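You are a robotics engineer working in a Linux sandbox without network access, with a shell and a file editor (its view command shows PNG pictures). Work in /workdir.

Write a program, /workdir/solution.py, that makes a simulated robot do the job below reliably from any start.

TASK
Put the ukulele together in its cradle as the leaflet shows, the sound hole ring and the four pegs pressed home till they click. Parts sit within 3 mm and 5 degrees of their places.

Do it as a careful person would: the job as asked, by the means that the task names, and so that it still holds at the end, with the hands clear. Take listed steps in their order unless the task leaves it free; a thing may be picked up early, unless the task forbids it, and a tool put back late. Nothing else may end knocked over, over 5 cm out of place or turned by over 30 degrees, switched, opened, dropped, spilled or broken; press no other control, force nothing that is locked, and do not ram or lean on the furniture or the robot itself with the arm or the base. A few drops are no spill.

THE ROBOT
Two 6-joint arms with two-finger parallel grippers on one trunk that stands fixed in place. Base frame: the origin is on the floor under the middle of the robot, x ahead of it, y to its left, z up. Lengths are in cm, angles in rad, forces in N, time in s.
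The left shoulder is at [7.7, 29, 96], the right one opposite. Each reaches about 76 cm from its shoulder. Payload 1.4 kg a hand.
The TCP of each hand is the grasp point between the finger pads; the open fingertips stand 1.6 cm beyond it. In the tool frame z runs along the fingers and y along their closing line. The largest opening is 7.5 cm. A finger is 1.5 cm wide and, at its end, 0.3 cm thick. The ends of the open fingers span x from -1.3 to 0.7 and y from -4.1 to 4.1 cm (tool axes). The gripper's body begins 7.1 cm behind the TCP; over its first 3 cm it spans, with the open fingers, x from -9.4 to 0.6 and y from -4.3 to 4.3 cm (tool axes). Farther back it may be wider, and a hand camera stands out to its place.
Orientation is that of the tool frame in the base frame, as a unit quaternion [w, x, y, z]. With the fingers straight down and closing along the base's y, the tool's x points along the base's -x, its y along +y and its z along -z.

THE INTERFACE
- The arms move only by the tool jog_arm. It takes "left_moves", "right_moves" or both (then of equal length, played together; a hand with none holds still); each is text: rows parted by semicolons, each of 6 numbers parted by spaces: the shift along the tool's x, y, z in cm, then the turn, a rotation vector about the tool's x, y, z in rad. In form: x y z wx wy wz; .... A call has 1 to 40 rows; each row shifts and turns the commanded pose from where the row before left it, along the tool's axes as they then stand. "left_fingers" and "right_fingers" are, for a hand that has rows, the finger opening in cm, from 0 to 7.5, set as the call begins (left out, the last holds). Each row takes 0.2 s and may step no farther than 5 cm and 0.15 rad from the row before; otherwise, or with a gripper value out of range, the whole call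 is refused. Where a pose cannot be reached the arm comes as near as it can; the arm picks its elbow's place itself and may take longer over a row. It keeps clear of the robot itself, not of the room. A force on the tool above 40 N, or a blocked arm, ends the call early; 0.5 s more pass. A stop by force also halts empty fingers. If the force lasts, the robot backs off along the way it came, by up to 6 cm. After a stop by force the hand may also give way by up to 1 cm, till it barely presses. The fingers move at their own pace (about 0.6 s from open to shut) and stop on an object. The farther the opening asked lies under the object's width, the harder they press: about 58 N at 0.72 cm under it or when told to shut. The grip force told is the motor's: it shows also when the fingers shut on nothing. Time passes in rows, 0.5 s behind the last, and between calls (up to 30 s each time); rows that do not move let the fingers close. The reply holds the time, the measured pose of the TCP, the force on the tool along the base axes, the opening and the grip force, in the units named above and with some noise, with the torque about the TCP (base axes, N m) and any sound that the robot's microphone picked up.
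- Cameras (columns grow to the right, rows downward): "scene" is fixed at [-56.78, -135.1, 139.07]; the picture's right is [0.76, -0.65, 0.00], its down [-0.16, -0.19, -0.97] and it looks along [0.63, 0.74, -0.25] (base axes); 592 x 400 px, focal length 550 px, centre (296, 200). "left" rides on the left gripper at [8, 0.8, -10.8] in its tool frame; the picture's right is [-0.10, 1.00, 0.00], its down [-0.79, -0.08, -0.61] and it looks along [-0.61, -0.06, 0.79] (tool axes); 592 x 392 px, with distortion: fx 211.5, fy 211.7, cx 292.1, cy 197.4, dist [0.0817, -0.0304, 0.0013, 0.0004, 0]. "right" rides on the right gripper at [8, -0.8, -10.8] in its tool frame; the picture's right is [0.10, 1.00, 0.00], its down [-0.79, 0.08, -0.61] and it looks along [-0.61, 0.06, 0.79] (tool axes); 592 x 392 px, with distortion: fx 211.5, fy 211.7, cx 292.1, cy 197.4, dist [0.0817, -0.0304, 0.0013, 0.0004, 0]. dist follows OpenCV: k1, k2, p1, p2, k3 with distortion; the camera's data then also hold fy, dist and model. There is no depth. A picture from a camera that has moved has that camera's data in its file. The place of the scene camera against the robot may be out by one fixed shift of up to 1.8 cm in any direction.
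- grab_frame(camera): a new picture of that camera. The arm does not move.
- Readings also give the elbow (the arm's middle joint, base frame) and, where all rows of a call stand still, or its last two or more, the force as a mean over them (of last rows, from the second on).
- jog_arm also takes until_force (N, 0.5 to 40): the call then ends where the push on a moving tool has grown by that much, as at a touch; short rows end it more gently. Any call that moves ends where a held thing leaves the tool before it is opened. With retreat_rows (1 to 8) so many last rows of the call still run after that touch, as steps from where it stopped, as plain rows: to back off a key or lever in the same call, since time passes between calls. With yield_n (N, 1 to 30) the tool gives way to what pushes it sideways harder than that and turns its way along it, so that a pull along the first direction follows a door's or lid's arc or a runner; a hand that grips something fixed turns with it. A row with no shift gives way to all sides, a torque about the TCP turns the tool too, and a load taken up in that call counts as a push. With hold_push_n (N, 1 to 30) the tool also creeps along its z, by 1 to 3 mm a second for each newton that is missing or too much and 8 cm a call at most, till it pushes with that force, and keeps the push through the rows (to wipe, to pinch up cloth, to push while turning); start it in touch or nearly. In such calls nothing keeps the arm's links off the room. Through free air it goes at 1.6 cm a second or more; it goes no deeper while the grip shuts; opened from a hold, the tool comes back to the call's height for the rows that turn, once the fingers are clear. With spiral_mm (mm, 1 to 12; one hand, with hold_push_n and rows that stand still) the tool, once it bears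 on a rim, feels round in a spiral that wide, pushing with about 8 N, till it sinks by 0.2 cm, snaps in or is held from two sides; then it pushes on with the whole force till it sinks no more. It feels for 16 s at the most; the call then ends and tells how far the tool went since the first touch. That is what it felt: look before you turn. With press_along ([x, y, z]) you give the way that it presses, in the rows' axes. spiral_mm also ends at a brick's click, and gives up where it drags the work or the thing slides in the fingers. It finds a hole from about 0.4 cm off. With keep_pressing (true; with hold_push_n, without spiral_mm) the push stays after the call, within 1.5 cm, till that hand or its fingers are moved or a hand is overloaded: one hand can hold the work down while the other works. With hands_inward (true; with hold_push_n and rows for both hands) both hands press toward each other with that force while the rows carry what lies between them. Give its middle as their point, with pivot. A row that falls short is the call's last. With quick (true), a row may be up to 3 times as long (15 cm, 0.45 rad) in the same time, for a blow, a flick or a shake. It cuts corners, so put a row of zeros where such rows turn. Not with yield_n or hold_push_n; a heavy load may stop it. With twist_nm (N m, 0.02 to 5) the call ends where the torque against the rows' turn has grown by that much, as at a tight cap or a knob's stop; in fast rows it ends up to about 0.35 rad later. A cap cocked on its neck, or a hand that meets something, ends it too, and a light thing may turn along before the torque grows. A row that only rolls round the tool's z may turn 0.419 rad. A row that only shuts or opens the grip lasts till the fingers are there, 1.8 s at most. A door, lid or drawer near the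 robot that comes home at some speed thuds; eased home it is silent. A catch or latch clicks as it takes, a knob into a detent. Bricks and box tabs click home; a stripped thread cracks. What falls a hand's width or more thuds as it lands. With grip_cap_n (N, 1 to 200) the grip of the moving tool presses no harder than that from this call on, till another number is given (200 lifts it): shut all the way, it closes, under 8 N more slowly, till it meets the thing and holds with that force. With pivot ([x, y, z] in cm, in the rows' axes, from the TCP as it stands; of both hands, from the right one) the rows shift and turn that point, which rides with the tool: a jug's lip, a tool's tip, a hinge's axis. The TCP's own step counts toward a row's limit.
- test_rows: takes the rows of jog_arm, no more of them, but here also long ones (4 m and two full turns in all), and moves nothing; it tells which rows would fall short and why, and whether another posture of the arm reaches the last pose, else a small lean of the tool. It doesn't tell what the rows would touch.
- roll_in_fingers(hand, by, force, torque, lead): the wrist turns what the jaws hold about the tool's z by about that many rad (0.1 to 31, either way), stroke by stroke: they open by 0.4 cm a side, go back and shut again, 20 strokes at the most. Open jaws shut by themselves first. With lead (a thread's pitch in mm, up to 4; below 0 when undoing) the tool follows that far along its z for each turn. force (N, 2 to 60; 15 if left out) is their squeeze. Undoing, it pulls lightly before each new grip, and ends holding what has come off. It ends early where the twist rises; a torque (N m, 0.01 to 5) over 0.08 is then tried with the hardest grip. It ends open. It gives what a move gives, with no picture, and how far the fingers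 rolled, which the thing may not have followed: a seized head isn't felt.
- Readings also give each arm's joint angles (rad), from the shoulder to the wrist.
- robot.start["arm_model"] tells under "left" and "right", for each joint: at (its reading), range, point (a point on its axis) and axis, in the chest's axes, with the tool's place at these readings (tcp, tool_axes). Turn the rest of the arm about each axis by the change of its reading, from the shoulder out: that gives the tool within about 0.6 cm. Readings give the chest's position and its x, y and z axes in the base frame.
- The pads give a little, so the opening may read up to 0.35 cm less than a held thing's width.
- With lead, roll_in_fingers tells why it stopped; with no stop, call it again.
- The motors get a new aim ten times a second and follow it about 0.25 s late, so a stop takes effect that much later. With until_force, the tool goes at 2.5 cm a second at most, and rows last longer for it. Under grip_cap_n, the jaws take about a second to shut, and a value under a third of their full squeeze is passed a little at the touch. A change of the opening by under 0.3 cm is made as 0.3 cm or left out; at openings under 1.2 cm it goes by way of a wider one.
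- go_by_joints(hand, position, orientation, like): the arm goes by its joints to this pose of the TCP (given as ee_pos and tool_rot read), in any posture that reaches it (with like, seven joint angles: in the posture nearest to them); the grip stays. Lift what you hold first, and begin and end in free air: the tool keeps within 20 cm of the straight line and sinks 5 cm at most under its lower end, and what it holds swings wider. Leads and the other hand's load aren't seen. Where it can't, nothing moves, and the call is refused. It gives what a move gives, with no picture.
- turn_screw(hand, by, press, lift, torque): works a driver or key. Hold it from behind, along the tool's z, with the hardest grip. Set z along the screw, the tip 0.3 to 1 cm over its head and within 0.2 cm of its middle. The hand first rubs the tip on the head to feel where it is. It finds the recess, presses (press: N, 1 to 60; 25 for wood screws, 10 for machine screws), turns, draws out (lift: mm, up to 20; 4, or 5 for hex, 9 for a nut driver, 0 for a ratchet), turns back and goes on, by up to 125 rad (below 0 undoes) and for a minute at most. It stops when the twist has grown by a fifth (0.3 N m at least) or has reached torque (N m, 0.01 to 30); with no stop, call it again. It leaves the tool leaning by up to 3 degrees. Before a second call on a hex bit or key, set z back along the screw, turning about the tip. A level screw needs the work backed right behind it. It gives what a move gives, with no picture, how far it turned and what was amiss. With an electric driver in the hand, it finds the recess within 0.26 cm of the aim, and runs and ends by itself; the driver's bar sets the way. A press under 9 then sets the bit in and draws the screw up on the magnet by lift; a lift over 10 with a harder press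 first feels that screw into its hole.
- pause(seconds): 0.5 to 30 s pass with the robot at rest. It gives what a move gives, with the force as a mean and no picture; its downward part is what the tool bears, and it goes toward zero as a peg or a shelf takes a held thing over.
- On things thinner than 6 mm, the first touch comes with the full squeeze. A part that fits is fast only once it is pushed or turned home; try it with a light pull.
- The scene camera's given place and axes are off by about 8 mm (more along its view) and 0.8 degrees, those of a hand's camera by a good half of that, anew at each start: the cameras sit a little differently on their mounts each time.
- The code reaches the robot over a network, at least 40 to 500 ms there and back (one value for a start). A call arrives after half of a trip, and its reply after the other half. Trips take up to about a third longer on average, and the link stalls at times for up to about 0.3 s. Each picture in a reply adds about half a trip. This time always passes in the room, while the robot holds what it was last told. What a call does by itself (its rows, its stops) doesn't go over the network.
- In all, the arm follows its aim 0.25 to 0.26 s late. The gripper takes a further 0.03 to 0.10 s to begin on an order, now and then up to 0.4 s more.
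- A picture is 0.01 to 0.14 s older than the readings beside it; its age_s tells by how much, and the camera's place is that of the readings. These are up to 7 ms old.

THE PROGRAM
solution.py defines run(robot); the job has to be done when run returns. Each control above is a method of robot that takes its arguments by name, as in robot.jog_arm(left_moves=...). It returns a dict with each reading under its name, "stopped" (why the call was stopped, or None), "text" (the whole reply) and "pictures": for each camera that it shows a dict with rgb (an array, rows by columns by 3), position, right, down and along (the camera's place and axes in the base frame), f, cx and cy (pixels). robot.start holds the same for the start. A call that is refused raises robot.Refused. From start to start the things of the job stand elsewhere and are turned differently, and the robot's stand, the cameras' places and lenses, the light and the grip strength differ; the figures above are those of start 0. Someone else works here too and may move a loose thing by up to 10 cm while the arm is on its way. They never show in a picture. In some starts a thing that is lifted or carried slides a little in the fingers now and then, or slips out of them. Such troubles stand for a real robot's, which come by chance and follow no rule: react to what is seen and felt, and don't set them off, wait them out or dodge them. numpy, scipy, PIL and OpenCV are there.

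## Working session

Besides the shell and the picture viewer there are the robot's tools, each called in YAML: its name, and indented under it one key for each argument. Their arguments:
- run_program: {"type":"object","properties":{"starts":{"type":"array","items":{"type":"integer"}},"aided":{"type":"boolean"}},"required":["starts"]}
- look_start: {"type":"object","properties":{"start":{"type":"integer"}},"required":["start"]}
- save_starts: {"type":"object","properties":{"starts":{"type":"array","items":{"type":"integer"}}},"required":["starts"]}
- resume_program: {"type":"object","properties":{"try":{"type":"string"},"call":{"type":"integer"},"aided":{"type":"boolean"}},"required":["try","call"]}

Start 0 reads:
time_s: 0.0
left_ee_pos: [30.86, 12.53, 98.87]
left_tool_rot: [0.0, 0.001, 1.0, -0.004]
left_contact_force: [0.5, 0.3, -0.6]
left_wrist_torque: [-0.01, 0.0, 0.01]
left_opening: 7.51
left_finger_force: 0.0
left_joint angles: [0.536, 0.26, 0.0, 1.496, 1.382, 1.564, 0.532]
left_elbow: [13.59, 25.5, 121.5]
right_ee_pos: [25.6, -47.29, 98.61]
right_tool_rot: [0.0, 0.001, 1.0, -0.007]
right_contact_force: [0.3, -0.5, 0.1]
right_wrist_torque: [0.03, 0.01, 0.0]
right_opening: 7.51
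right_finger_force: 0.0
right_joint angles: [-0.618, 0.082, 0.0, 1.716, 1.337, 1.581, -0.616]
right_elbow: [9.41, -32.39, 122.3]
chest position: [0.0, -0.02, 96.0]
chest axes: [[1.0, -0.0004, 0.0], [0.0004, 1.0, 0.0], [0.0, 0.0, 1.0]]
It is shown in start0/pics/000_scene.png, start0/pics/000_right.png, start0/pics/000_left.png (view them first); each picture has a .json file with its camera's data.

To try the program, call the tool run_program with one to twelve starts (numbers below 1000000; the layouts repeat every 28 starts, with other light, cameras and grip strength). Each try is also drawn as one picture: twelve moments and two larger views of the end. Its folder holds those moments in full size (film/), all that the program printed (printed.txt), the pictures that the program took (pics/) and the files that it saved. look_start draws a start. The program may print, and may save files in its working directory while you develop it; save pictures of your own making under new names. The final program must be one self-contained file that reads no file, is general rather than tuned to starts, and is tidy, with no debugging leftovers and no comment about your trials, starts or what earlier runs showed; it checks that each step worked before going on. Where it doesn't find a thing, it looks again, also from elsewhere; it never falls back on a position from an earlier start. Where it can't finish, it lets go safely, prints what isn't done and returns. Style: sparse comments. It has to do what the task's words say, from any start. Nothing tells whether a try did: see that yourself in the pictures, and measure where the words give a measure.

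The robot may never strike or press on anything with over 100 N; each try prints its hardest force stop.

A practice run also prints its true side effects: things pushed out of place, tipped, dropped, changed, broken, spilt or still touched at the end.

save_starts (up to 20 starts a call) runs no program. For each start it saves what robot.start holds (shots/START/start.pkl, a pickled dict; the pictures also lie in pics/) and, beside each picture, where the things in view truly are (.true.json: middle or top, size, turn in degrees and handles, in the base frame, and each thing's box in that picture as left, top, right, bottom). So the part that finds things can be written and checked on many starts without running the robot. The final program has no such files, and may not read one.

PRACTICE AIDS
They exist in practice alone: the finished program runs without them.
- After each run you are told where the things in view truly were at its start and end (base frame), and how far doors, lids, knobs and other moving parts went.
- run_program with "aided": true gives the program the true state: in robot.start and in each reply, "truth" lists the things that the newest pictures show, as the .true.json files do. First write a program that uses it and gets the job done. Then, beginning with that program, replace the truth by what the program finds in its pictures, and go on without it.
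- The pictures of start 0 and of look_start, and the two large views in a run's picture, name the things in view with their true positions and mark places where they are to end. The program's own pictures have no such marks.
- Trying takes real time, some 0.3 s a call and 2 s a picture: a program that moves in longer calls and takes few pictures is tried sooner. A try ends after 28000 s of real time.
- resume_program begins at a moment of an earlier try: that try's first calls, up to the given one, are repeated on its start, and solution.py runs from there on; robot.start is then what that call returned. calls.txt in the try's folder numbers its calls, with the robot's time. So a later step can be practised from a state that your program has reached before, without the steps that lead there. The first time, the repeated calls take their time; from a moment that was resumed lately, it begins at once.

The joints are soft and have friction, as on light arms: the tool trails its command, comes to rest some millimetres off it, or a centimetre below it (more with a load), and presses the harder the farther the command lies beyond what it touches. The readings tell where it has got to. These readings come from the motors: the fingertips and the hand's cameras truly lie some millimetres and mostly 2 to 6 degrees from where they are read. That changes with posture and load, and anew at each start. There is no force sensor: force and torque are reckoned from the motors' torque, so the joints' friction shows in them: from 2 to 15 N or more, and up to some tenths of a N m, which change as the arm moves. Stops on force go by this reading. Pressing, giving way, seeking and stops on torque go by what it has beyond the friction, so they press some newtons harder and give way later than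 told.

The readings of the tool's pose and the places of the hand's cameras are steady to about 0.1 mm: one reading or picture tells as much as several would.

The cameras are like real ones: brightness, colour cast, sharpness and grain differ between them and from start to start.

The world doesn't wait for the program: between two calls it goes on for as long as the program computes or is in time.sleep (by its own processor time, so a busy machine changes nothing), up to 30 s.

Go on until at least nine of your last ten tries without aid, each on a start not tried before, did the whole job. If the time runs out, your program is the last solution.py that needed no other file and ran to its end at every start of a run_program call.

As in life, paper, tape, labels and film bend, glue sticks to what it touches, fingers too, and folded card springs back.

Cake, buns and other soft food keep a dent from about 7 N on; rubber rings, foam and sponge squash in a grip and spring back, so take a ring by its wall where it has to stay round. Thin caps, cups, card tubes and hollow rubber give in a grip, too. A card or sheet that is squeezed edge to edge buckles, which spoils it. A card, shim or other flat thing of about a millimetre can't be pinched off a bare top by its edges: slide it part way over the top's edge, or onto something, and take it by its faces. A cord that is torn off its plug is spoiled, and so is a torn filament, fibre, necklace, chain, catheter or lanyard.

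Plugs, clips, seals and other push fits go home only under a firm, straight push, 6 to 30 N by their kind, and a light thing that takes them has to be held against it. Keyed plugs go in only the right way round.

```bash
cd /workdir; ls -laR . | head -50; cat start0/pics/*.json; nproc; free -g; python3 -c "import numpy, scipy, cv2, PIL; print(numpy.__version__, scipy.__version__, cv2.__version__, PIL.__version__)"
```

```text
.:
total 16
drwxr-xr-x  4 agent agent 4096 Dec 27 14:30 .
drwxr-xr-x 22 root  root  4096 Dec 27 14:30 ..
drwxr-xr-x  2 agent agent 4096 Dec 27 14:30 pics
drwxr-xr-x  3 agent agent 4096 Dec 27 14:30 start0

./pics:
total 8
drwxr-xr-x 2 agent agent 4096 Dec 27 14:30 .
drwxr-xr-x 4 agent agent 4096 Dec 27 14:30 ..

./start0:
total 12
drwxr-xr-x 3 agent agent 4096 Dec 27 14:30 .
drwxr-xr-x 4 agent agent 4096 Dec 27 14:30 ..
drwxr-xr-x 2 agent agent 4096 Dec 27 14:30 pics

./start0/pics:
total 1140
drwxr-xr-x 2 agent agent   4096 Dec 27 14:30 .
drwxr-xr-x 3 agent agent   4096 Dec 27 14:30 ..
-rw-r--r-- 1 agent agent    275 Jan  1  1970 000_left.json
-rw-r--r-- 1 agent agent 350984 Jan  1  1970 000_left.png
-rw-r--r-- 1 agent agent    274 Jan  1  1970 000_right.json
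-rw-r--r-- 1 agent agent 368065 Jan  1  1970 000_right.png
-rw-r--r-- 1 agent agent    197 Jan  1  1970 000_scene.json
-rw-r--r-- 1 agent agent 425732 Jan  1  1970 000_scene.png
{"position": [22.97, 13.44, 109.72], "right": [0.101, 0.9949, -0.0078], "down": [0.7871, -0.0752, 0.6121], "along": [0.6085, -0.0679, -0.7907], "f": 211.5, "cx": 292.1, "cy": 197.4, "fy": 211.7, "dist": [0.0817, -0.0304, 0.0013, 0.0004, 0], "model": "radial", "age_s": 0.046}{"position": [17.58, -47.81, 109.38], "right": [-0.0942, 0.9955, -0.013], "down": [0.7874, 0.0824, 0.611], "along": [0.6093, 0.0472, -0.7916], "f": 211.5, "cx": 292.1, "cy": 197.4, "fy": 211.7, "dist": [0.0817, -0.0304, 0.0013, 0.0004, 0], "model": "radial", "age_s": 0.024}{"position": [-56.78, -135.1, 139.07], "right": [0.7625, -0.647, 0.0], "down": [-0.1587, -0.1871, -0.9694], "along": [0.6273, 0.7392, -0.2453], "f": 549.5, "cx": 296.0, "cy": 200.0, "age_s": 0.065}2
               total        used        free      shared  buff/cache   available
Mem:               3           0           3           0           0           3
Swap:              0           0           0
2.3.5 1.16.1 4.12.0 12.3.0
```

View /workdir/start0/pics/000_scene.png

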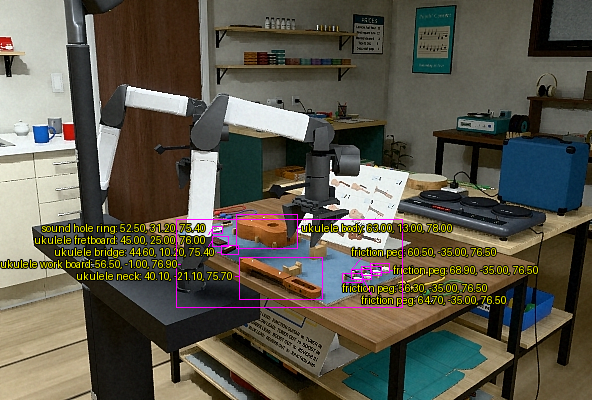

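View /workdir/start0/pics/000_right.png

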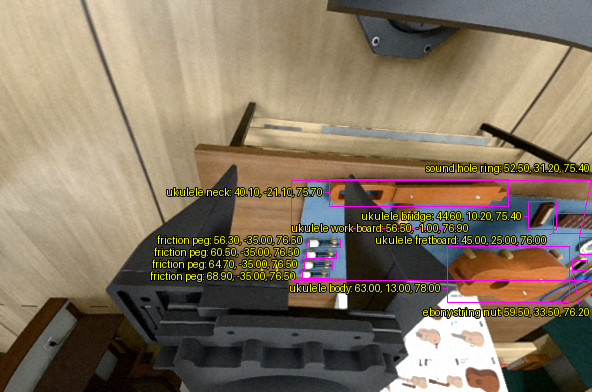

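View /workdir/start0/pics/000_left.png

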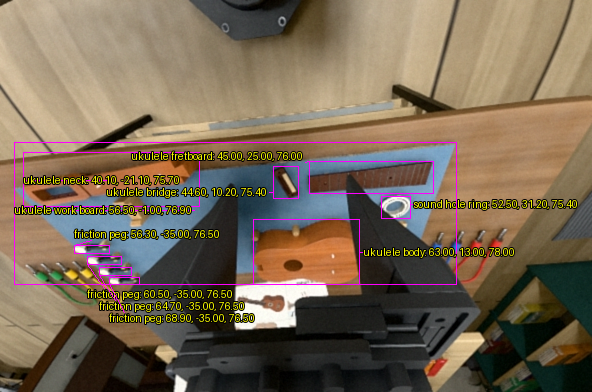

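save_starts:
  starts: [0,1,2,3,4,5,6,7,8,9,10,11,12,13]

```text
shots/0: start.pkl, pics/000_scene.true.json, pics/000_right.true.json, pics/000_left.true.json
shots/1: start.pkl, pics/000_scene.true.json, pics/000_right.true.json, pics/000_left.true.json
shots/2: start.pkl, pics/000_scene.true.json, pics/000_right.true.json, pics/000_left.true.json
shots/3: start.pkl, pics/000_scene.true.json, pics/000_right.true.json, pics/000_left.true.json
shots/4: start.pkl, pics/000_scene.true.json, pics/000_right.true.json, pics/000_left.true.json
shots/5: start.pkl, pics/000_scene.true.json, pics/000_right.true.json, pics/000_left.true.json
shots/6: start.pkl, pics/000_scene.true.json, pics/000_right.true.json, pics/000_left.true.json
shots/7: start.pkl, pics/000_scene.true.json, pics/000_right.true.json, pics/000_left.true.json
shots/8: start.pkl, pics/000_scene.true.json, pics/000_right.true.json, pics/000_left.true.json
shots/9: start.pkl, pics/000_scene.true.json, pics/000_right.true.json, pics/000_left.true.json
shots/10: start.pkl, pics/000_scene.true.json, pics/000_right.true.json, pics/000_left.true.json
shots/11: start.pkl, pics/000_scene.true.json, pics/000_right.true.json, pics/000_left.true.json
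shots/12: start.pkl, pics/000_scene.true.json, pics/000_right.true.json, pics/000_left.true.json
shots/13: start.pkl, pics/000_scene.true.json, pics/000_right.true.json, pics/000_left.true.json
```

look_start:
  start: 1

```text
time_s: 0.0
left_ee_pos: [26.89, 45.22, 102.79]
left_tool_rot: [0.003, 0.0, 1.0, 0.001]
left_contact_force: [0.8, 0.0, -0.6]
left_wrist_torque: [0.04, -0.04, 0.04]
left_opening: 7.49
left_finger_force: 0.2
left_joint angles: [-0.543, 0.098, 0.0, 1.531, 1.508, 1.571, -0.543]
left_elbow: [9.92, 32.43, 122.3]
right_ee_pos: [25.76, -47.23, 102.63]
right_tool_rot: [0.0, 0.001, 1.0, -0.006]
right_contact_force: [-0.4, 0.2, 0.8]
right_wrist_torque: [-0.01, 0.01, -0.01]
right_opening: 7.49
right_finger_force: 0.2
right_joint angles: [-0.613, 0.101, 0.0, 1.534, 1.499, 1.58, -0.613]
right_elbow: [9.8, -32.71, 122.29]
chest position: [0.0, 0.0, 95.99]
chest axes: [[1.0, -0.0004, 0.0], [0.0004, 1.0, 0.0], [0.0, 0.0, 1.0]]
head pan, tilt: [0.241, 1.009]
pictures: runs/002_start1/pics/000_scene.png, runs/002_start1/pics/000_right.png, runs/002_start1/pics/000_left.png
```

```bash
cd /workdir; for f in shots/0/pics/*.true.json; do echo $f; cat $f; echo; done; python3 -c "
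import pickle
s=pickle.load(open('shots/0/start.pkl','rb'))
for k,v in s.items():
    if k=='pictures':
        for c,p in v.items(): print(c,{a:(b if a!='rgb' else b.shape) for a,b in p.items()})
    else: print(k,repr(v))
"
```

```text
shots/0/pics/000_left.true.json
{"time_s": 0.0, "things": [{"name": "ukulele neck", "centre": [40.1, -21.1, 75.7], "size": [31.5, 4.6, 4.7], "yaw": -84.0, "tilt": 3, "foot_top_z": [72.6, 78.9], "box": [23, 152, 199, 206]}, {"name": "ukulele fretboard", "centre": [45.0, 25.0, 76.0], "size": [21.0, 4.6, 0.6], "yaw": -90.0, "tilt": 0, "foot_top_z": [75.7, 76.2], "box": [309, 161, 433, 193]}, {"name": "ebony string nut", "centre": [59.5, 33.5, 76.2], "size": [0.5, 3.6, 1.1], "yaw": -90.0, "tilt": 0, "foot_top_z": [75.7, 76.8]}, {"name": "ukulele bridge", "centre": [44.6, 10.2, 75.4], "size": [2.2, 6.8, 1.0], "yaw": -71.0, "tilt": 0, "foot_top_z": [74.9, 75.8], "box": [273, 166, 298, 198]}, {"name": "sound hole ring", "centre": [52.5, 31.2, 75.4], "size": [5.6, 5.6, 1.1], "yaw": -17.0, "tilt": 0, "foot_top_z": [74.9, 76.0], "box": [381, 196, 410, 218]}, {"name": "friction peg", "centre": [56.3, -35.0, 76.5], "size": [1.9, 1.1, 7.3], "yaw": 0.0, "tilt": 90, "foot_top_z": [75.9, 77.0], "box": [74, 245, 109, 253]}, {"name": "friction peg", "centre": [60.5, -35.0, 76.5], "size": [1.9, 1.1, 7.3], "yaw": 0.0, "tilt": 90, "foot_top_z": [75.9, 77.0], "box": [87, 256, 121, 264]}, {"name": "friction peg", "centre": [64.7, -35.0, 76.5], "size": [1.9, 1.1, 7.3], "yaw": 0.0, "tilt": 90, "foot_top_z": [75.9, 77.0], "box": [99, 267, 131, 275]}, {"name": "friction peg", "centre": [68.9, -35.0, 76.5], "size": [1.9, 1.1, 7.3], "yaw": 0.0, "tilt": 90, "foot_top_z": [75.9, 77.0], "box": [109, 277, 139, 284]}, {"name": "ukulele work board", "centre": [56.5, -1.0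, 76.9], "size": [80.0, 32.0, 5.8], "yaw": -90.0, "tilt": 0, "foot_top_z": [74.0, 79.8], "box": [14, 142, 456, 284]}, {"name": "ukulele body", "centre": [63.0, 13.0, 78.0], "size": [24.0, 16.0, 6.2], "yaw": -90.0, "tilt": 0, "foot_top_z": [74.9, 81.1], "box": [253, 219, 359, 284]}]}
shots/0/pics/000_right.true.json
{"time_s": 0.0, "things": [{"name": "ukulele neck", "centre": [40.1, -21.1, 75.7], "size": [31.5, 4.6, 4.7], "yaw": -84.0, "tilt": 3, "foot_top_z": [72.6, 78.9], "box": [329, 179, 508, 206]}, {"name": "ukulele fretboard", "centre": [45.0, 25.0, 76.0], "size": [21.0, 4.6, 0.6], "yaw": -90.0, "tilt": 0, "foot_top_z": [75.7, 76.2], "box": [553, 213, 625, 233]}, {"name": "ebony string nut", "centre": [59.5, 33.5, 76.2], "size": [0.5, 3.6, 1.1], "yaw": -90.0, "tilt": 0, "foot_top_z": [75.7, 76.8], "box": [572, 260, 587, 270]}, {"name": "ukulele bridge", "centre": [44.6, 10.2, 75.4], "size": [2.2, 6.8, 1.0], "yaw": -71.0, "tilt": 0, "foot_top_z": [74.9, 75.8], "box": [528, 201, 556, 229]}, {"name": "sound hole ring", "centre": [52.5, 31.2, 75.4], "size": [5.6, 5.6, 1.1], "yaw": -17.0, "tilt": 0, "foot_top_z": [74.9, 76.0], "box": [579, 237, 606, 254]}, {"name": "friction peg", "centre": [56.3, -35.0, 76.5], "size": [1.9, 1.1, 7.3], "yaw": 0.0, "tilt": 90, "foot_top_z": [75.9, 77.0], "box": [309, 239, 340, 247]}, {"name": "friction peg", "centre": [60.5, -35.0, 76.5], "size": [1.9, 1.1, 7.3], "yaw": 0.0, "tilt": 90, "foot_top_z": [75.9, 77.0], "box": [306, 251, 336, 258]}, {"name": "friction peg", "centre": [64.7, -35.0, 76.5], "size": [1.9, 1.1, 7.3], "yaw": 0.0, "tilt": 90, "foot_top_z": [75.9, 77.0], "box": [304, 261, 332, 269]}, {"name": "friction peg", "centre": [68.9, -35.0, 76.5], "size": [1.9, 1.1, 7.3], "yaw": 0.0, "tilt": 90, "foot_top_z": [75.9, 77.0], "box":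 [302, 271, 329, 278]}, {"name": "ukulele work board", "centre": [56.5, -1.0, 76.9], "size": [80.0, 32.0, 5.8], "yaw": -90.0, "tilt": 0, "foot_top_z": [74.0, 79.8], "box": [291, 180, 625, 280]}, {"name": "ukulele body", "centre": [63.0, 13.0, 78.0], "size": [24.0, 16.0, 6.2], "yaw": -90.0, "tilt": 0, "foot_top_z": [74.9, 81.1], "box": [447, 246, 569, 302]}]}
shots/0/pics/000_scene.true.json
{"time_s": 0.0, "things": [{"name": "ukulele neck", "centre": [40.1, -21.1, 75.7], "size": [31.5, 4.6, 4.7], "yaw": -84.0, "tilt": 3, "foot_top_z": [72.6, 78.9], "box": [239, 257, 322, 299]}, {"name": "ukulele fretboard", "centre": [45.0, 25.0, 76.0], "size": [21.0, 4.6, 0.6], "yaw": -90.0, "tilt": 0, "foot_top_z": [75.7, 76.2], "box": [212, 236, 228, 246]}, {"name": "ebony string nut", "centre": [59.5, 33.5, 76.2], "size": [0.5, 3.6, 1.1], "yaw": -90.0, "tilt": 0, "foot_top_z": [75.7, 76.8]}, {"name": "ukulele bridge", "centre": [44.6, 10.2, 75.4], "size": [2.2, 6.8, 1.0], "yaw": -71.0, "tilt": 0, "foot_top_z": [74.9, 75.8], "box": [221, 245, 238, 254]}, {"name": "sound hole ring", "centre": [52.5, 31.2, 75.4], "size": [5.6, 5.6, 1.1], "yaw": -17.0, "tilt": 0, "foot_top_z": [74.9, 76.0], "box": [212, 226, 222, 233]}, {"name": "friction peg", "centre": [56.3, -35.0, 76.5], "size": [1.9, 1.1, 7.3], "yaw": 0.0, "tilt": 90, "foot_top_z": [75.9, 77.0], "box": [342, 273, 362, 282]}, {"name": "friction peg", "centre": [60.5, -35.0, 76.5], "size": [1.9, 1.1, 7.3], "yaw": 0.0, "tilt": 90, "foot_top_z": [75.9, 77.0], "box": [351, 269, 371, 279]}, {"name": "friction peg", "centre": [64.7, -35.0, 76.5], "size": [1.9, 1.1, 7.3], "yaw": 0.0, "tilt": 90, "foot_top_z": [75.9, 77.0], "box": [361, 266, 381, 275]}, {"name": "friction peg", "centre": [68.9, -35.0, 76.5], "size": [1.9, 1.1, 7.3], "yaw":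 0.0, "tilt": 90, "foot_top_z": [75.9, 77.0], "box": [370, 263, 389, 272]}, {"name": "ukulele work board", "centre": [56.5, -1.0, 76.9], "size": [80.0, 32.0, 5.8], "yaw": -90.0, "tilt": 0, "foot_top_z": [74.0, 79.8], "box": [176, 219, 402, 307]}, {"name": "ukulele body", "centre": [63.0, 13.0, 78.0], "size": [24.0, 16.0, 6.2], "yaw": -90.0, "tilt": 0, "foot_top_z": [74.9, 81.1], "box": [236, 214, 297, 248]}]}
stopped None
text 'time_s: 0.0\nleft_ee_pos: [30.86, 12.53, 98.87]\nleft_tool_rot: [0.0, 0.001, 1.0, -0.004]\nleft_contact_force: [0.5, 0.3, -0.6]\nleft_wrist_torque: [-0.01, 0.0, 0.01]\nleft_opening: 7.51\nleft_finger_force: 0.0\nleft_joint angles: [0.536, 0.26, 0.0, 1.496, 1.382, 1.564, 0.532]\nleft_elbow: [13.59, 25.5, 121.5]\nright_ee_pos: [25.6, -47.29, 98.61]\nright_tool_rot: [0.0, 0.001, 1.0, -0.007]\nright_contact_force: [0.3, -0.5, 0.1]\nright_wrist_torque: [0.03, 0.01, 0.0]\nright_opening: 7.51\nright_finger_force: 0.0\nright_joint angles: [-0.618, 0.082, 0.0, 1.716, 1.337, 1.581, -0.616]\nright_elbow: [9.41, -32.39, 122.3]\nchest position: [0.0, -0.02, 96.0]\nchest axes: [[1.0, -0.0004, 0.0], [0.0004, 1.0, 0.0], [0.0, 0.0, 1.0]]'
time_s 0.0
left_ee_pos [30.86, 12.53, 98.87]
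left_tool_rot [0.0, 0.001, 1.0, -0.004]
left_contact_force [0.5, 0.3, -0.6]
left_wrist_torque [-0.01, 0.0, 0.01]
left_opening 7.51
left_finger_force 0.0
left_joint angles [0.536, 0.26, 0.0, 1.496, 1.382, 1.564, 0.532]
left_elbow [13.59, 25.5, 121.5]
right_ee_pos [25.6, -47.29, 98.61]
right_tool_rot [0.0, 0.001, 1.0, -0.007]
right_contact_force [0.3, -0.5, 0.1]
right_wrist_torque [0.03, 0.01, 0.0]
right_opening 7.51
right_finger_force 0.0
right_joint angles [-0.618, 0.082, 0.0, 1.716, 1.337, 1.581, -0.616]
right_elbow [9.41, -32.39, 122.3]
chest position [0.0, -0.02, 96.0]
chest axes [[1.0, -0.0004, 0.0], [0.0004, 1.0, 0.0], [0.0, 0.0, 1.0]]
scene {'position': array([ -56.78, -135.1 ,  139.07]), 'right': array([ 0.7625, -0.647 ,  0.    ]), 'down': array([-0.1587, -0.1871, -0.9694]), 'along': array([ 0.6273,  0.7392, -0.2453]), 'f': 549.5, 'cx': 296.0, 'cy': 200.0, 'age_s': 0.065, 'rgb': (400, 592, 3)}
right {'position': array([ 17.58, -47.81, 109.38]), 'right': array([-0.0942,  0.9955, -0.013 ]), 'down': array([0.7874, 0.0824, 0.611 ]), 'along': array([ 0.6093,  0.0472, -0.7916]), 'f': 211.5, 'cx': 292.1, 'cy': 197.4, 'fy': 211.7, 'dist': array([ 0.0817, -0.0304,  0.0013,  0.0004,  0.    ]), 'model': 'radial', 'age_s': 0.024, 'rgb': (392, 592, 3)}
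left {'position': array([ 22.97,  13.44, 109.72]), 'right': array([ 0.101 ,  0.9949, -0.0078]), 'down': array([ 0.7871, -0.0752,  0.6121]), 'along': array([ 0.6085, -0.0679, -0.7907]), 'f': 211.5, 'cx': 292.1, 'cy': 197.4, 'fy': 211.7, 'dist': array([ 0.0817, -0.0304,  0.0013,  0.0004,  0.    ]), 'model': 'radial', 'age_s': 0.046, 'rgb': (392, 592, 3)}
arm_model {'left': {'at': [0.53512, 0.25953, 0.0, 1.49627, 1.38178, 1.56416, 0.53302], 'range': [[-2.58309, 3.01942], [-1.53589, 2.05949], [0.0, 0.0], [0.03491, 3.05433], [-1.53589, 1.53589], [0.03491, 3.10669], [-2.05949, 2.05949]], 'point': [[6.0, 30.0, -4.09], [7.72, 28.98, 0.0], [7.72, 28.98, 0.0], [13.55, 25.52, 25.52], [35.21, 12.68, 26.91], [38.64, 10.65, 19.52], [35.24, 12.64, 15.98]], 'axis': [[0.0, 0.0, -1.0], [0.5099, 0.8602, 0.0], [0.0, 0.0, 0.0], [0.5099, 0.8602, 0.0], [0.5099, 0.8602, 0.0], [0.8602, -0.5099, 0.0041], [-0.0001, 0.0078, 1.0]], 'slides': [False, False, False, False, False, False, False], 'tcp': [30.84, 12.55, 2.88], 'tool_axes': [[-1.0, 0.002, -0.0002], [0.002, 1.0, -0.0078], [0.0001, -0.0078, -1.0]]}, 'right': {'at': [-0.61767, 0.08255, 0.0, 1.71479, 1.33605, 1.58144, -0.61593], 'range': [[-2.58309, 3.01942], [-1.53589, 2.05949], [0.0, 0.0], [0.03491, 3.05433], [-1.53589, 1.53589], [0.03491, 3.10669], [-2.05949, 2.05949]], 'point': [[6.0, -30.0, -4.09], [7.63, -31.16, 0.0], [7.63, -31.16, 0.0], [9.41, -32.42, 26.31], [29.97, -47.02, 26.65], [33.23, -49.35, 19.29], [30.02, -47.11, 15.72]], 'axis': [[0.0, 0.0, 1.0], [0.5791, 0.8152, 0.0], [0.0, 0.0, 0.0], [0.5791, 0.8152, 0.0], [0.5791, 0.8152, 0.0], [-0.8152, 0.5791, -0.0082], [0.0005, -0.0134, -0.9999]], 'slides': [False, False, False, False, False, False, False], 'tcp': [25.62, -47.27, 2.62], 'tool_axes': [[-1.0, 0.0018, -0.0005], [0.0018, 0.9999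, -0.0134], [0.0005, -0.0134, -0.9999]]}}
```

View /workdir/runs/002_start1/pics/000_scene.png

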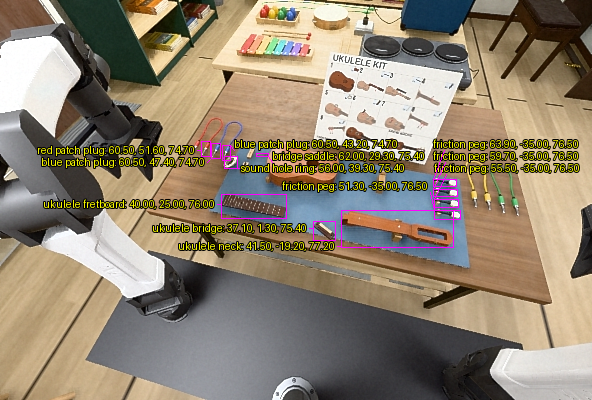

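View /workdir/shots/0/pics/000_scene.png

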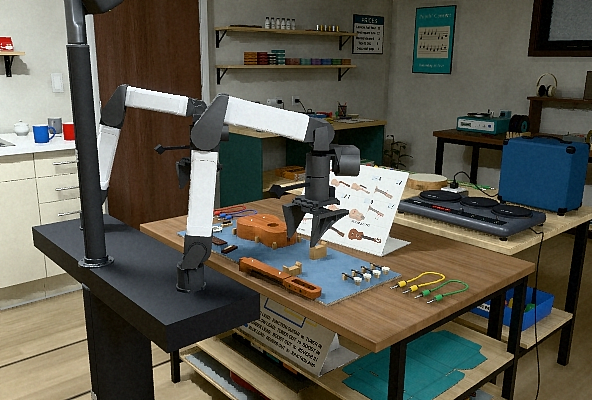

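save_starts:
  starts: [14,15,16,17,18,19,20,21,22,23,24,25,26,27]

```text
shots/14: start.pkl, pics/000_scene.true.json, pics/000_right.true.json, pics/000_left.true.json
shots/15: start.pkl, pics/000_scene.true.json, pics/000_right.true.json, pics/000_left.true.json
shots/16: start.pkl, pics/000_scene.true.json, pics/000_right.true.json, pics/000_left.true.json
shots/17: start.pkl, pics/000_scene.true.json, pics/000_right.true.json, pics/000_left.true.json
shots/18: start.pkl, pics/000_scene.true.json, pics/000_right.true.json, pics/000_left.true.json
shots/19: start.pkl, pics/000_scene.true.json, pics/000_right.true.json, pics/000_left.true.json
shots/20: start.pkl, pics/000_scene.true.json, pics/000_right.true.json, pics/000_left.true.json
shots/21: start.pkl, pics/000_scene.true.json, pics/000_right.true.json, pics/000_left.true.json
shots/22: start.pkl, pics/000_scene.true.json, pics/000_right.true.json, pics/000_left.true.json
shots/23: start.pkl, pics/000_scene.true.json, pics/000_right.true.json, pics/000_left.true.json
shots/24: start.pkl, pics/000_scene.true.json, pics/000_right.true.json, pics/000_left.true.json
shots/25: start.pkl, pics/000_scene.true.json, pics/000_right.true.json, pics/000_left.true.json
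shots/26: start.pkl, pics/000_scene.true.json, pics/000_right.true.json, pics/000_left.true.json
shots/27: start.pkl, pics/000_scene.true.json, pics/000_right.true.json, pics/000_left.true.json
```

```bash
cd /workdir; mkdir -p dev; cat > dev/mont.py <<'E'
import sys, cv2, numpy as np
def mont(files, out, cols=3, scale=1.0, labels=None):
    ims=[cv2.imread(f) if isinstance(f,str) else f for f in files]
    ims=[cv2.resize(i,None,fx=scale,fy=scale,interpolation=cv2.INTER_CUBIC if scale>1 else cv2.INTER_AREA) for i in ims]
    h=max(i.shape[0] for i in ims); w=max(i.shape[1] for i in ims)
    rows=(len(ims)+cols-1)//cols
    M=np.zeros((rows*h,cols*w,3),np.uint8)
    for k,i in enumerate(ims):
        r,c=divmod(k,cols); M[r*h:r*h+i.shape[0],c*w:c*w+i.shape[1]]=i
        l=labels[k] if labels else str(k)
        cv2.putText(M,l,(c*w+4,r*h+16),cv2.FONT_HERSHEY_SIMPLEX,0.5,(0,255,255),1)
    cv2.imwrite(out,M)
if __name__=='__main__':
    mont(sys.argv[4:],sys.argv[1],int(sys.argv[2]),float(sys.argv[3]),[f.split('/')[-1][:-4] for f in sys.argv[4:]])
E
python3 -c "
import sys; sys.path.insert(0,'dev')
from mont import mont
mont([f'shots/{i}/pics/000_scene.png' for i in range(12)],'dev/m.png',3)
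"
```

```text
(no output)
```

View /workdir/dev/m.png

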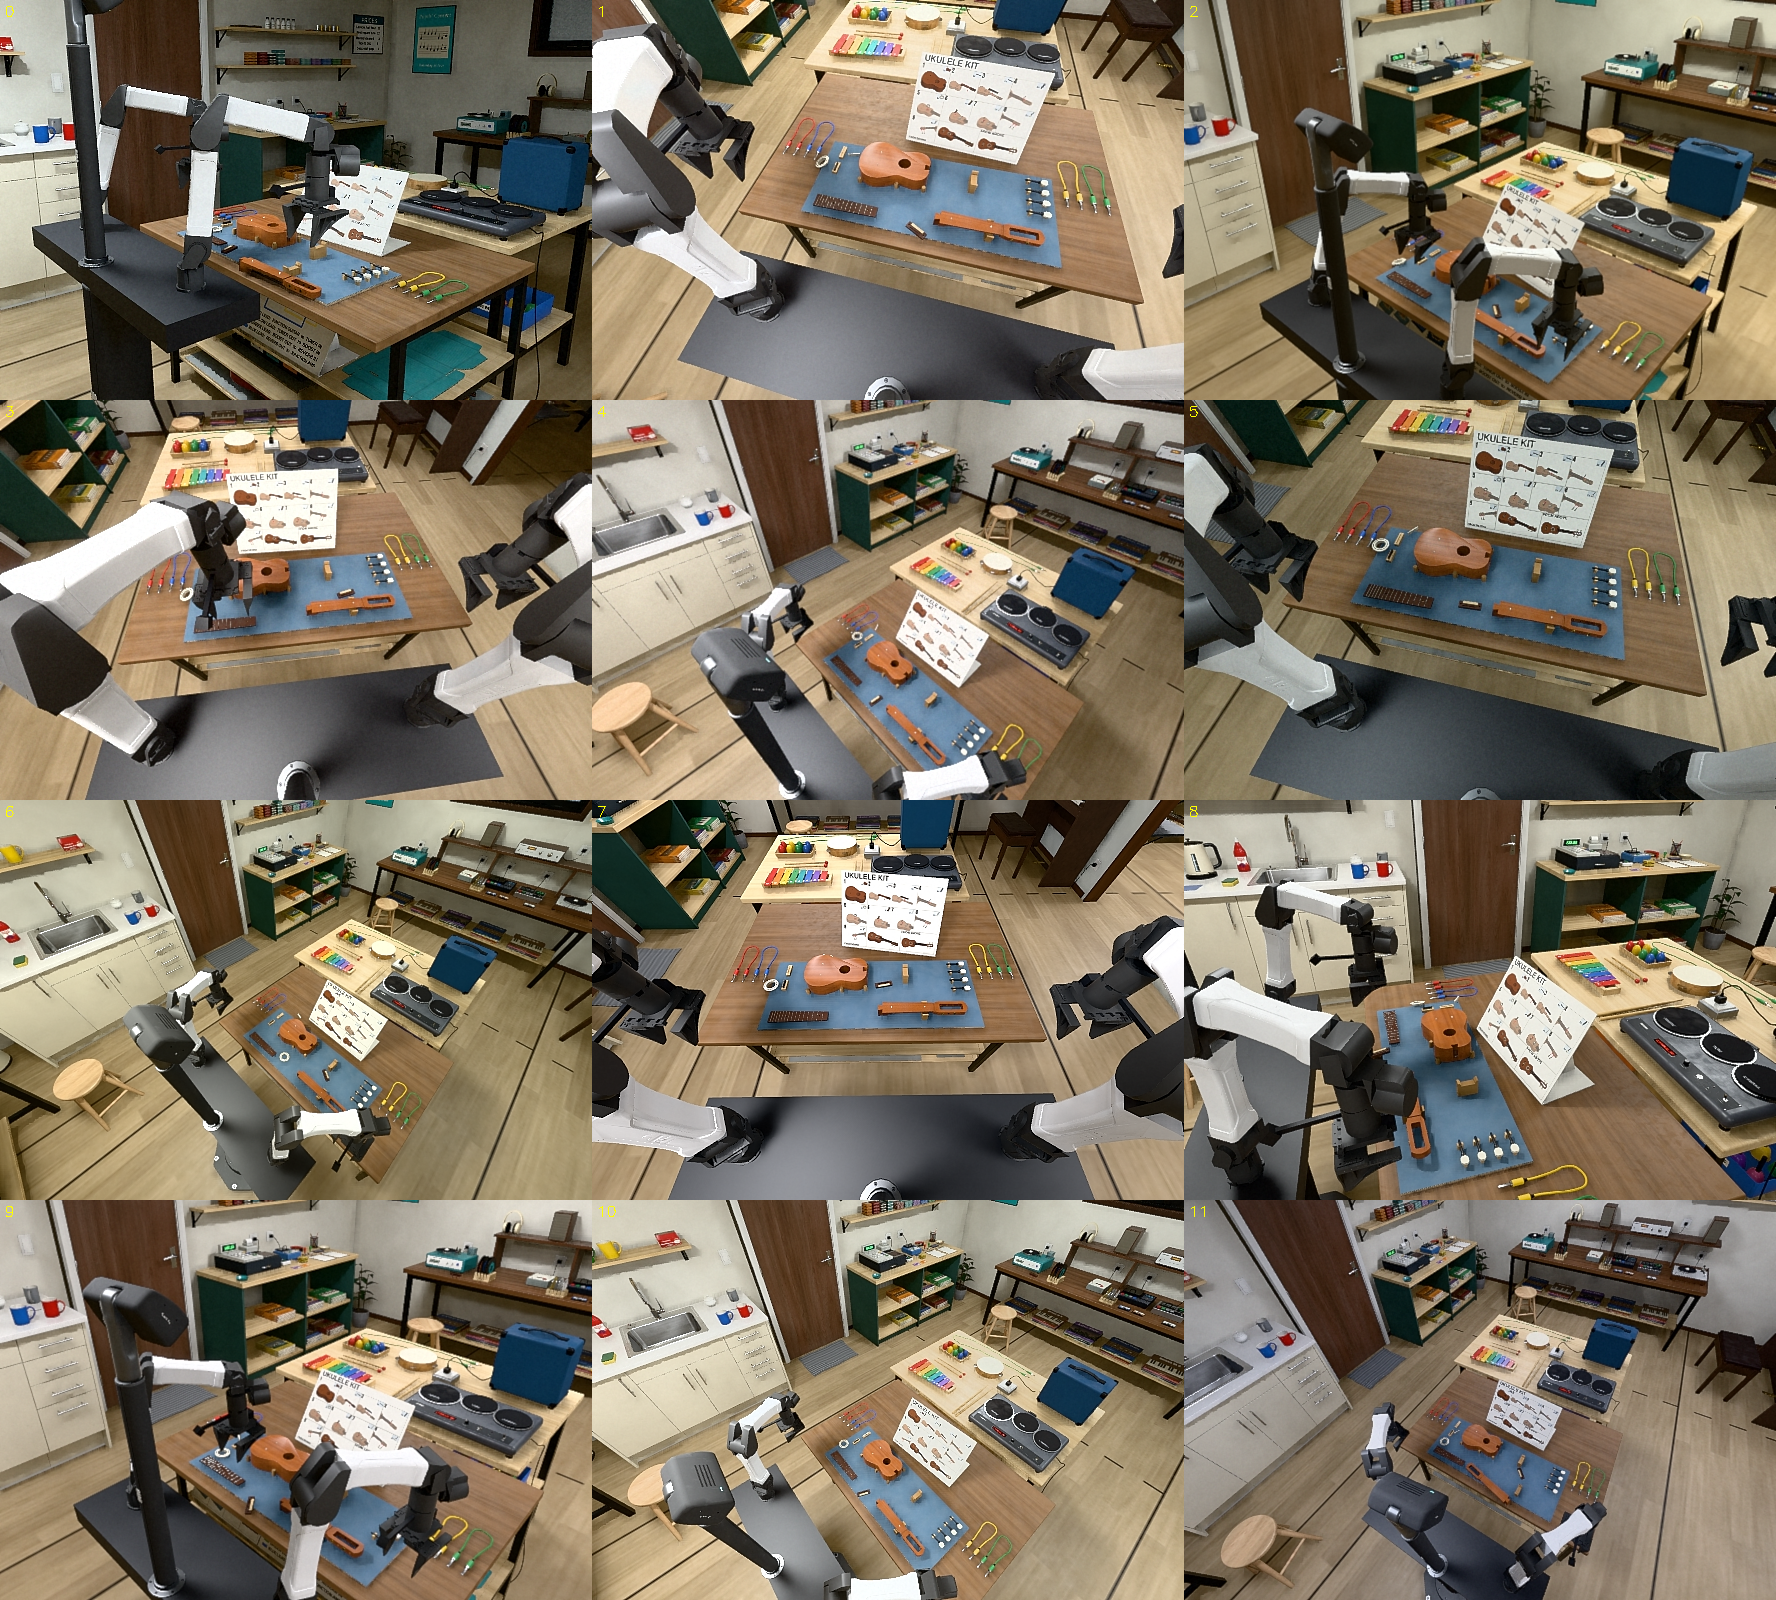

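```bash
cd /workdir; cat > dev/tab.py <<'E'
import json,glob,pickle,collections
T=collections.defaultdict(list)
for i in range(28):
    seen={}
    for f in glob.glob(f'shots/{i}/pics/*.true.json'):
        for t in json.load(open(f))['things']:
            seen[(t['name'],tuple(t['centre']))]=t
    for (n,c),t in seen.items(): T[n].append((i,t))
for n,l in T.items():
    if 'patch' in n: 
        print(n,len(l),l[0][1]); continue
    print(n,l[0][1]['size'], {k:v for k,v in l[0][1].items() if k not in('name','centre','size','yaw','tilt','box')})
    if 'peg' in n: l=l[:8]
    print('   '+' | '.join(f"{i}: {t['centre'][0]},{t['centre'][1]},{t['centre'][2]} {t['yaw']:.0f}/{t['tilt']}" for i,t in l))
for i in range(28):
    s=pickle.load(open(f'shots/{i}/start.pkl','rb'))
    print(i,s['left_ee_pos'],s['right_ee_pos'],s['pictures']['scene']['position'],s['pictures']['scene']['f'],s['pictures']['left']['f'],s['pictures']['right']['f'],s['pictures']['left']['rgb'].shape,s['chest position'])
E
python3 dev/tab.py
```

```text
ukulele neck [31.5, 4.6, 4.7] {'foot_top_z': [72.6, 78.9]}
   0: 40.1,-21.1,75.7 -84/3 | 1: 41.5,-19.2,77.2 -90/0 | 2: 41.5,-19.2,77.2 -90/0 | 3: 41.5,-24.2,77.2 -90/0 | 4: 41.5,-14.2,77.2 -90/0 | 5: 41.5,-9.2,77.2 -90/0 | 6: 41.5,-24.2,77.2 -90/0 | 7: 46.5,-14.2,77.2 -90/0 | 8: 41.5,-14.2,77.2 -90/0 | 9: 41.5,-9.2,77.2 -90/0 | 10: 46.5,-19.2,77.2 -90/0 | 11: 41.9,1.9,75.7 76/3 | 12: 41.5,-29.2,77.2 -90/0 | 13: 40.6,-7.2,76.2 -27/5 | 14: 51.5,-14.2,77.2 -90/0 | 15: 37.9,-37.9,75.8 -109/7 | 16: 52.9,-19.8,76.2 -152/5 | 17: 36.8,-3.6,76.2 87/5 | 18: 46.5,-24.2,77.2 -90/0 | 19: 47.6,-4.9,76.2 -168/5 | 20: 41.5,-19.2,77.2 -90/0 | 21: 41.5,-14.2,77.2 -90/0 | 22: 45.0,-17.0,75.7 -84/3 | 23: 41.3,-39.2,76.3 -90/7 | 24: 41.5,-19.2,77.2 -90/0 | 25: 41.5,-19.2,77.2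 -90/0 | 26: 41.5,-19.2,77.2 -90/0 | 27: 41.5,-19.2,77.2 -90/0
ukulele fretboard [21.0, 4.6, 0.6] {'foot_top_z': [75.7, 76.2]}
   0: 45.0,25.0,76.0 -90/0 | 1: 40.0,25.0,76.0 -90/0 | 2: 40.0,25.0,76.0 -90/0 | 3: 40.0,20.0,76.0 -90/0 | 4: 40.0,30.0,76.0 -90/0 | 5: 40.0,35.0,76.0 -90/0 | 6: 40.0,20.0,76.0 -90/0 | 7: 45.0,30.0,76.0 -90/0 | 8: 40.0,30.0,76.0 -90/0 | 9: 40.0,35.0,76.0 -90/0 | 10: 45.0,25.0,76.0 -90/0 | 11: 45.0,30.0,76.0 -90/0 | 12: 40.0,15.0,76.0 -90/0 | 13: 30.0,35.0,76.0 -90/0 | 14: 50.0,30.0,76.0 -90/0 | 15: 40.0,25.0,76.0 -90/0 | 16: 40.0,15.0,76.0 -90/0 | 17: 40.0,35.0,76.0 -90/0 | 18: 45.0,20.0,76.0 -90/0 | 19: 35.0,30.0,76.0 -90/0 | 20: 40.0,25.0,76.0 -90/0 | 21: 40.0,30.0,76.0 -90/0 | 22: 50.0,25.0,76.0 -90/0 | 23: 40.0,15.0,76.0 -90/0 | 24: 40.0,25.0,76.0 -90/0 | 25: 40.0,25.0,76.0 -90/0 | 26: 40.0,25.0,76.0 -90/0 | 27: 40.0,25.0,76.0 -90/0
ebony string nut [0.5, 3.6, 1.1] {'foot_top_z': [75.7, 76.8]}
   0: 59.5,33.5,76.2 -90/0 | 1: 54.5,33.5,76.2 -90/0 | 2: 54.5,33.5,76.2 -90/0 | 3: 54.5,28.5,76.2 -90/0 | 4: 54.5,38.5,76.2 -90/0 | 5: 54.5,43.5,76.2 -90/0 | 6: 54.5,28.5,76.2 -90/0 | 7: 59.5,38.5,76.2 -90/0 | 8: 54.5,38.5,76.2 -90/0 | 9: 54.5,43.5,76.2 -90/0 | 10: 59.5,33.5,76.2 -90/0 | 11: 59.5,38.5,76.2 -90/0 | 12: 54.5,23.5,76.2 -90/0 | 13: 44.5,43.5,76.2 -90/0 | 14: 64.5,38.5,76.2 -90/0 | 15: 54.5,33.5,76.2 -90/0 | 16: 54.5,23.5,76.2 -90/0 | 17: 54.5,43.5,76.2 -90/0 | 18: 59.5,28.5,76.2 -90/0 | 19: 49.5,38.5,76.2 -90/0 | 20: 54.5,33.5,76.2 -90/0 | 21: 54.5,38.5,76.2 -90/0 | 22: 64.5,33.5,76.2 -90/0 | 23: 54.5,23.5,76.2 -90/0 | 24: 54.5,33.5,76.2 -90/0 | 25: 54.5,33.5,76.2 -90/0 | 26: 54.5,33.5,76.2 -90/0 | 27: 54.5,33.5,76.2 -90/0
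ukulele bridge [2.2, 6.8, 1.0] {'foot_top_z': [74.9, 75.8]}
   0: 44.6,10.2,75.4 -71/0 | 1: 37.1,1.3,75.4 152/0 | 2: 50.6,-8.7,75.4 -41/0 | 3: 48.0,-24.5,75.4 -168/0 | 4: 40.4,8.3,75.4 -95/0 | 5: 42.2,13.6,75.4 -176/0 | 6: 51.8,-19.5,75.4 150/0 | 7: 59.5,-0.4,75.4 11/0 | 8: 34.8,16.7,75.2 -93/13 | 9: 35.1,14.9,75.3 125/14 | 10: 43.9,5.3,75.4 67/0 | 11: 56.9,-11.9,75.4 -45/0 | 12: 52.6,-17.1,75.4 -99/0 | 13: 26.7,18.5,75.4 11/0 | 14: 44.0,12.5,74.5 177/0 | 15: 54.1,-17.2,75.4 -108/0 | 16: 45.5,14.2,75.4 16/0 | 17: 45.4,7.2,75.4 -101/0 | 18: 39.6,12.2,75.0 -178/27 | 19: 38.9,8.9,75.4 175/0 | 20: 52.1,-10.6,75.4 -17/0 | 21: 48.7,-0.6,75.4 37/0 | 22: 56.3,12.6,75.4 -166/0 | 23: 43.2,1.2,75.4 -89/0 | 24: 52.0,-13.0,75.4 39/0 | 25: 36.0,0.5,75.4 -166/0 | 26: 49.0,-12.6,75.4 165/0 | 27: 52.0,-8.2,75.4 159/0
sound hole ring [5.6, 5.6, 1.1] {'foot_top_z': [74.9, 76.0]}
   0: 52.5,31.2,75.4 -17/0 | 1: 56.0,39.3,75.4 -36/25 | 2: 48.1,39.8,75.2 -110/20 | 3: 54.6,35.3,75.1 -153/16 | 4: 57.8,43.5,75.4 -87/0 | 5: 58.0,48.6,75.4 84/0 | 6: 43.3,4.6,75.4 98/0 | 7: 59.4,43.9,75.4 -155/0 | 8: 51.5,44.7,75.2 55/21 | 9: 47.0,43.5,75.4 -90/0 | 10: 52.8,36.9,75.4 7/0 | 11: 52.0,38.5,75.4 -90/0 | 12: 47.0,23.5,75.4 -90/0 | 13: 37.7,41.2,75.4 74/0 | 14: 57.0,38.5,75.4 -90/0 | 15: 49.9,38.8,75.4 173/0 | 16: 55.8,28.7,75.4 178/0 | 17: 47.0,43.5,75.4 -90/0 | 18: 52.0,34.5,75.3 -165/23 | 19: 48.1,43.8,75.4 162/0 | 20: 47.0,38.8,75.4 18/0 | 21: 55.4,44.5,75.3 -60/22 | 22: 59.4,40.0,75.1 52/18 | 23: 47.0,23.5,75.4 -90/0 | 24: 47.0,33.5,75.4 -90/0 | 25: 58.8,39.2,75.4 -22/27 | 26: 58.2,39.3,75.4 -48/25 | 27: 47.7,40.2,75.1 129/17
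friction peg [1.9, 1.1, 7.3] {'foot_top_z': [75.9, 77.0]}
   0: 56.3,-35.0,76.5 0/90 | 0: 60.5,-35.0,76.5 0/90 | 0: 64.7,-35.0,76.5 0/90 | 0: 68.9,-35.0,76.5 0/90 | 1: 51.3,-35.0,76.5 0/90 | 1: 55.5,-35.0,76.5 0/90 | 1: 59.7,-35.0,76.5 0/90 | 1: 63.9,-35.0,76.5 0/90
ukulele work board [80.0, 32.0, 5.8] {'foot_top_z': [74.0, 79.8]}
   0: 56.5,-1.0,76.9 -90/0 | 2: 51.5,-1.0,76.9 -90/0 | 3: 51.5,-6.0,76.9 -90/0 | 8: 51.5,4.0,76.9 -90/0 | 9: 51.5,9.0,76.9 -90/0 | 12: 51.5,-11.0,76.9 -90/0 | 13: 41.5,9.0,76.9 -90/0 | 15: 51.5,-1.0,76.9 -90/0 | 17: 51.5,9.0,76.9 -90/0 | 19: 46.5,4.0,76.9 -90/0 | 20: 51.5,-1.0,76.9 -90/0 | 27: 51.5,-1.0,76.9 -90/0
ukulele body [24.0, 16.0, 6.2] {'foot_top_z': [74.9, 81.1]}
   0: 63.0,13.0,78.0 -90/0 | 2: 58.0,13.0,78.0 -90/0 | 3: 58.0,8.0,78.0 -90/0 | 8: 58.0,18.0,78.0 -90/0 | 9: 58.0,23.0,78.0 -90/0 | 12: 58.0,3.0,78.0 -90/0 | 13: 48.0,23.0,78.0 -90/0 | 17: 58.0,23.0,78.0 -90/0 | 19: 53.0,18.0,78.0 -90/0 | 20: 58.0,13.0,78.0 -90/0 | 27: 58.0,13.0,78.0 -90/0
bridge saddle [0.3, 4.4, 1.1] {'foot_top_z': [74.9, 76.0]}
   1: 62.0,29.3,75.4 18/0 | 4: 70.4,41.8,74.5 -60/0 | 5: 67.0,40.4,75.4 57/0 | 9: 58.6,47.5,75.4 146/0 | 10: 67.0,33.5,76.2 -90/0 | 11: 61.9,35.8,75.4 61/0 | 12: 63.0,26.3,75.4 -54/0 | 13: 49.8,41.2,75.4 61/0 | 14: 73.1,42.5,75.4 59/0 | 15: 65.7,36.2,75.4 -65/0 | 16: 67.4,26.5,75.4 93/0 | 21: 60.5,36.3,75.4 -70/0 | 22: 76.8,34.3,75.4 21/0 | 24: 56.7,35.4,75.4 -85/0 | 25: 65.0,36.3,75.4 -136/0 | 26: 69.1,27.2,74.5 1/0
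blue patch plug 23 {'name': 'blue patch plug', 'centre': [60.5, 43.2, 74.7], 'size': [1.4, 1.4, 7.0], 'yaw': -90.0, 'tilt': 90, 'foot_top_z': [74.0, 75.4], 'box': [288, 219, 294, 239]}
red patch plug 17 {'name': 'red patch plug', 'centre': [60.5, 51.6, 74.7], 'size': [1.4, 1.4, 7.0], 'yaw': -90.0, 'tilt': 90, 'foot_top_z': [74.0, 75.4], 'box': [319, 220, 326, 240]}
yellow patch plug 26 {'name': 'yellow patch plug', 'centre': [60.5, -45.2, 74.7], 'size': [1.4, 1.4, 7.0], 'yaw': -90.0, 'tilt': 90, 'foot_top_z': [74.0, 75.4], 'box': [56, 250, 80, 272]}
green patch plug 18 {'name': 'green patch plug', 'centre': [60.5, -53.6, 74.7], 'size': [1.4, 1.4, 7.0], 'yaw': -90.0, 'tilt': 90, 'foot_top_z': [74.0, 75.4], 'box': [24, 254, 49, 274]}
0 [30.86, 12.53, 98.87] [25.6, -47.29, 98.61] [ -56.78 -135.1   139.07] 549.5 211.5 211.5 (392, 592, 3) [0.0, -0.02, 96.0]
1 [26.89, 45.22, 102.79] [25.76, -47.23, 102.63] [  3.58   2.01 146.8 ] 254.0 211.5 211.5 (392, 592, 3) [0.0, 0.0, 95.99]
2 [30.64, 12.87, 98.9] [25.69, -47.15, 98.64] [ -68.71 -102.26  197.9 ] 549.5 211.5 211.5 (392, 592, 3) [-0.0, 0.01, 96.01]
3 [31.11, 12.09, 98.85] [24.24, -48.66, 100.79] [  3.69  -1.03 146.73] 221.9 211.5 211.5 (392, 592, 3) [-0.01, -0.0, 96.0]
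4 [25.04, 47.85, 98.73] [27.38, -44.77, 102.56] [ -2.86 -45.44 203.64] 303.2 211.5 211.5 (392, 592, 3) [0.0, -0.0, 96.0]
5 [23.69, 49.09, 98.7] [28.42, -43.2, 98.62] [  3.4    1.86 146.59] 276.3 211.5 211.5 (392, 592, 3) [0.02, 0.01, 96.01]
6 [28.21, 43.25, 98.6] [23.96, -49.23, 98.74] [ -0.74 -49.29 205.04] 247.0 211.5 211.5 (392, 592, 3) [0.0, 0.02, 96.0]
7 [26.07, 46.89, 98.63] [26.44, -45.66, 98.64] [  4.16  -0.17 147.15] 225.7 211.5 211.5 (392, 592, 3) [-0.0, -0.01, 96.01]
8 [30.04, 14.29, 98.87] [27.41, -44.56, 98.63] [ 37.21 -95.53 158.44] 404.4 211.5 211.5 (392, 592, 3) [0.0, 0.01, 95.99]
9 [29.24, 16.35, 98.79] [28.78, -42.66, 98.54] [-40.76 -75.   180.69] 472.3 211.5 211.5 (392, 592, 3) [0.01, 0.02, 96.0]
10 [26.55, 45.64, 98.49] [25.96, -46.59, 98.58] [ 13.81 -49.24 212.76] 275.0 211.5 211.5 (392, 592, 3) [0.01, 0.01, 96.01]
11 [24.46, 47.85, 101.96] [27.48, -44.36, 98.58] [ -9.96 -26.08 216.91] 263.2 211.5 211.5 (392, 592, 3) [0.0, 0.01, 96.0]
12 [29.09, 42.07, 98.46] [33.31, -21.19, 98.85] [ -76.62 -156.65  221.64] 549.5 211.5 211.5 (392, 592, 3) [-0.01, 0.0, 95.99]
13 [32.66, 22.18, 98.83] [28.84, -42.39, 98.46] [ -26.5  -104.7   138.07] 549.5 211.5 211.5 (392, 592, 3) [0.01, -0.01, 95.97]
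14 [24.98, 47.47, 98.48] [27.38, -45.07, 98.57] [ 29.17 -84.36 165.2 ] 373.0 211.5 211.5 (392, 592, 3) [-0.01, -0.01, 95.99]
15 [27.34, 44.68, 100.69] [29.56, -15.23, 100.97] [-13.19 -83.2  126.95] 446.5 211.5 211.5 (392, 592, 3) [-0.01, -0.01, 95.99]
16 [28.54, 42.68, 98.74] [23.25, -49.28, 102.18] [ -41.52 -197.36  169.  ] 549.5 211.5 211.5 (392, 592, 3) [-0.01, 0.02, 96.01]
17 [29.42, 15.63, 98.87] [28.18, -43.53, 98.65] [  2.93 -35.17 224.64] 269.5 211.5 211.5 (392, 592, 3) [-0.02, 0.01, 95.99]
18 [28.35, 43.96, 98.66] [24.2, -48.53, 98.69] [ -42.37 -144.49  135.18] 549.5 211.5 211.5 (392, 592, 3) [-0.0, 0.01, 96.01]
19 [30.75, 12.72, 98.93] [30.81, -12.14, 98.8] [  3.67   1.2  146.75] 285.0 211.5 211.5 (392, 592, 3) [0.0, -0.01, 96.0]
20 [30.1, 14.1, 98.84] [29.9, -14.59, 101.52] [ -2.13 -35.49 207.38] 273.8 211.5 211.5 (392, 592, 3) [-0.01, 0.02, 96.0]
21 [25.34, 47.59, 98.72] [27.33, -45.24, 98.77] [  35.32 -101.65  133.85] 524.5 211.5 211.5 (392, 592, 3) [-0.01, 0.0, 96.0]
22 [26.61, 46.18, 98.68] [25.91, -46.38, 101.62] [-1.300e-01 -4.240e+01  2.079e+02] 243.9 211.5 211.5 (392, 592, 3) [-0.01, -0.01, 96.0]
23 [29.42, 40.92, 98.74] [21.79, -51.0, 98.8] [ -5.94 -34.25 222.9 ] 253.3 211.5 211.5 (392, 592, 3) [0.01, -0.01, 96.01]
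24 [26.49, 45.75, 98.49] [25.97, -46.71, 98.65] [-20.63 -19.31 211.2 ] 319.4 211.5 211.5 (392, 592, 3) [-0.0, -0.01, 96.02]
25 [26.67, 46.17, 98.72] [25.87, -46.42, 101.55] [-114.98 -144.15  161.75] 549.5 211.5 211.5 (392, 592, 3) [0.01, 0.01, 96.01]
26 [26.8, 45.22, 98.42] [25.51, -47.11, 98.64] [  24.43 -100.18  129.08] 528.2 211.5 211.5 (392, 592, 3) [-0.01, -0.0, 96.01]
27 [31.3, 11.57, 98.88] [25.92, -46.82, 98.72] [  8.15 -43.99 220.28] 274.9 211.5 211.5 (392, 592, 3) [-0.01, 0.01, 96.01]
```

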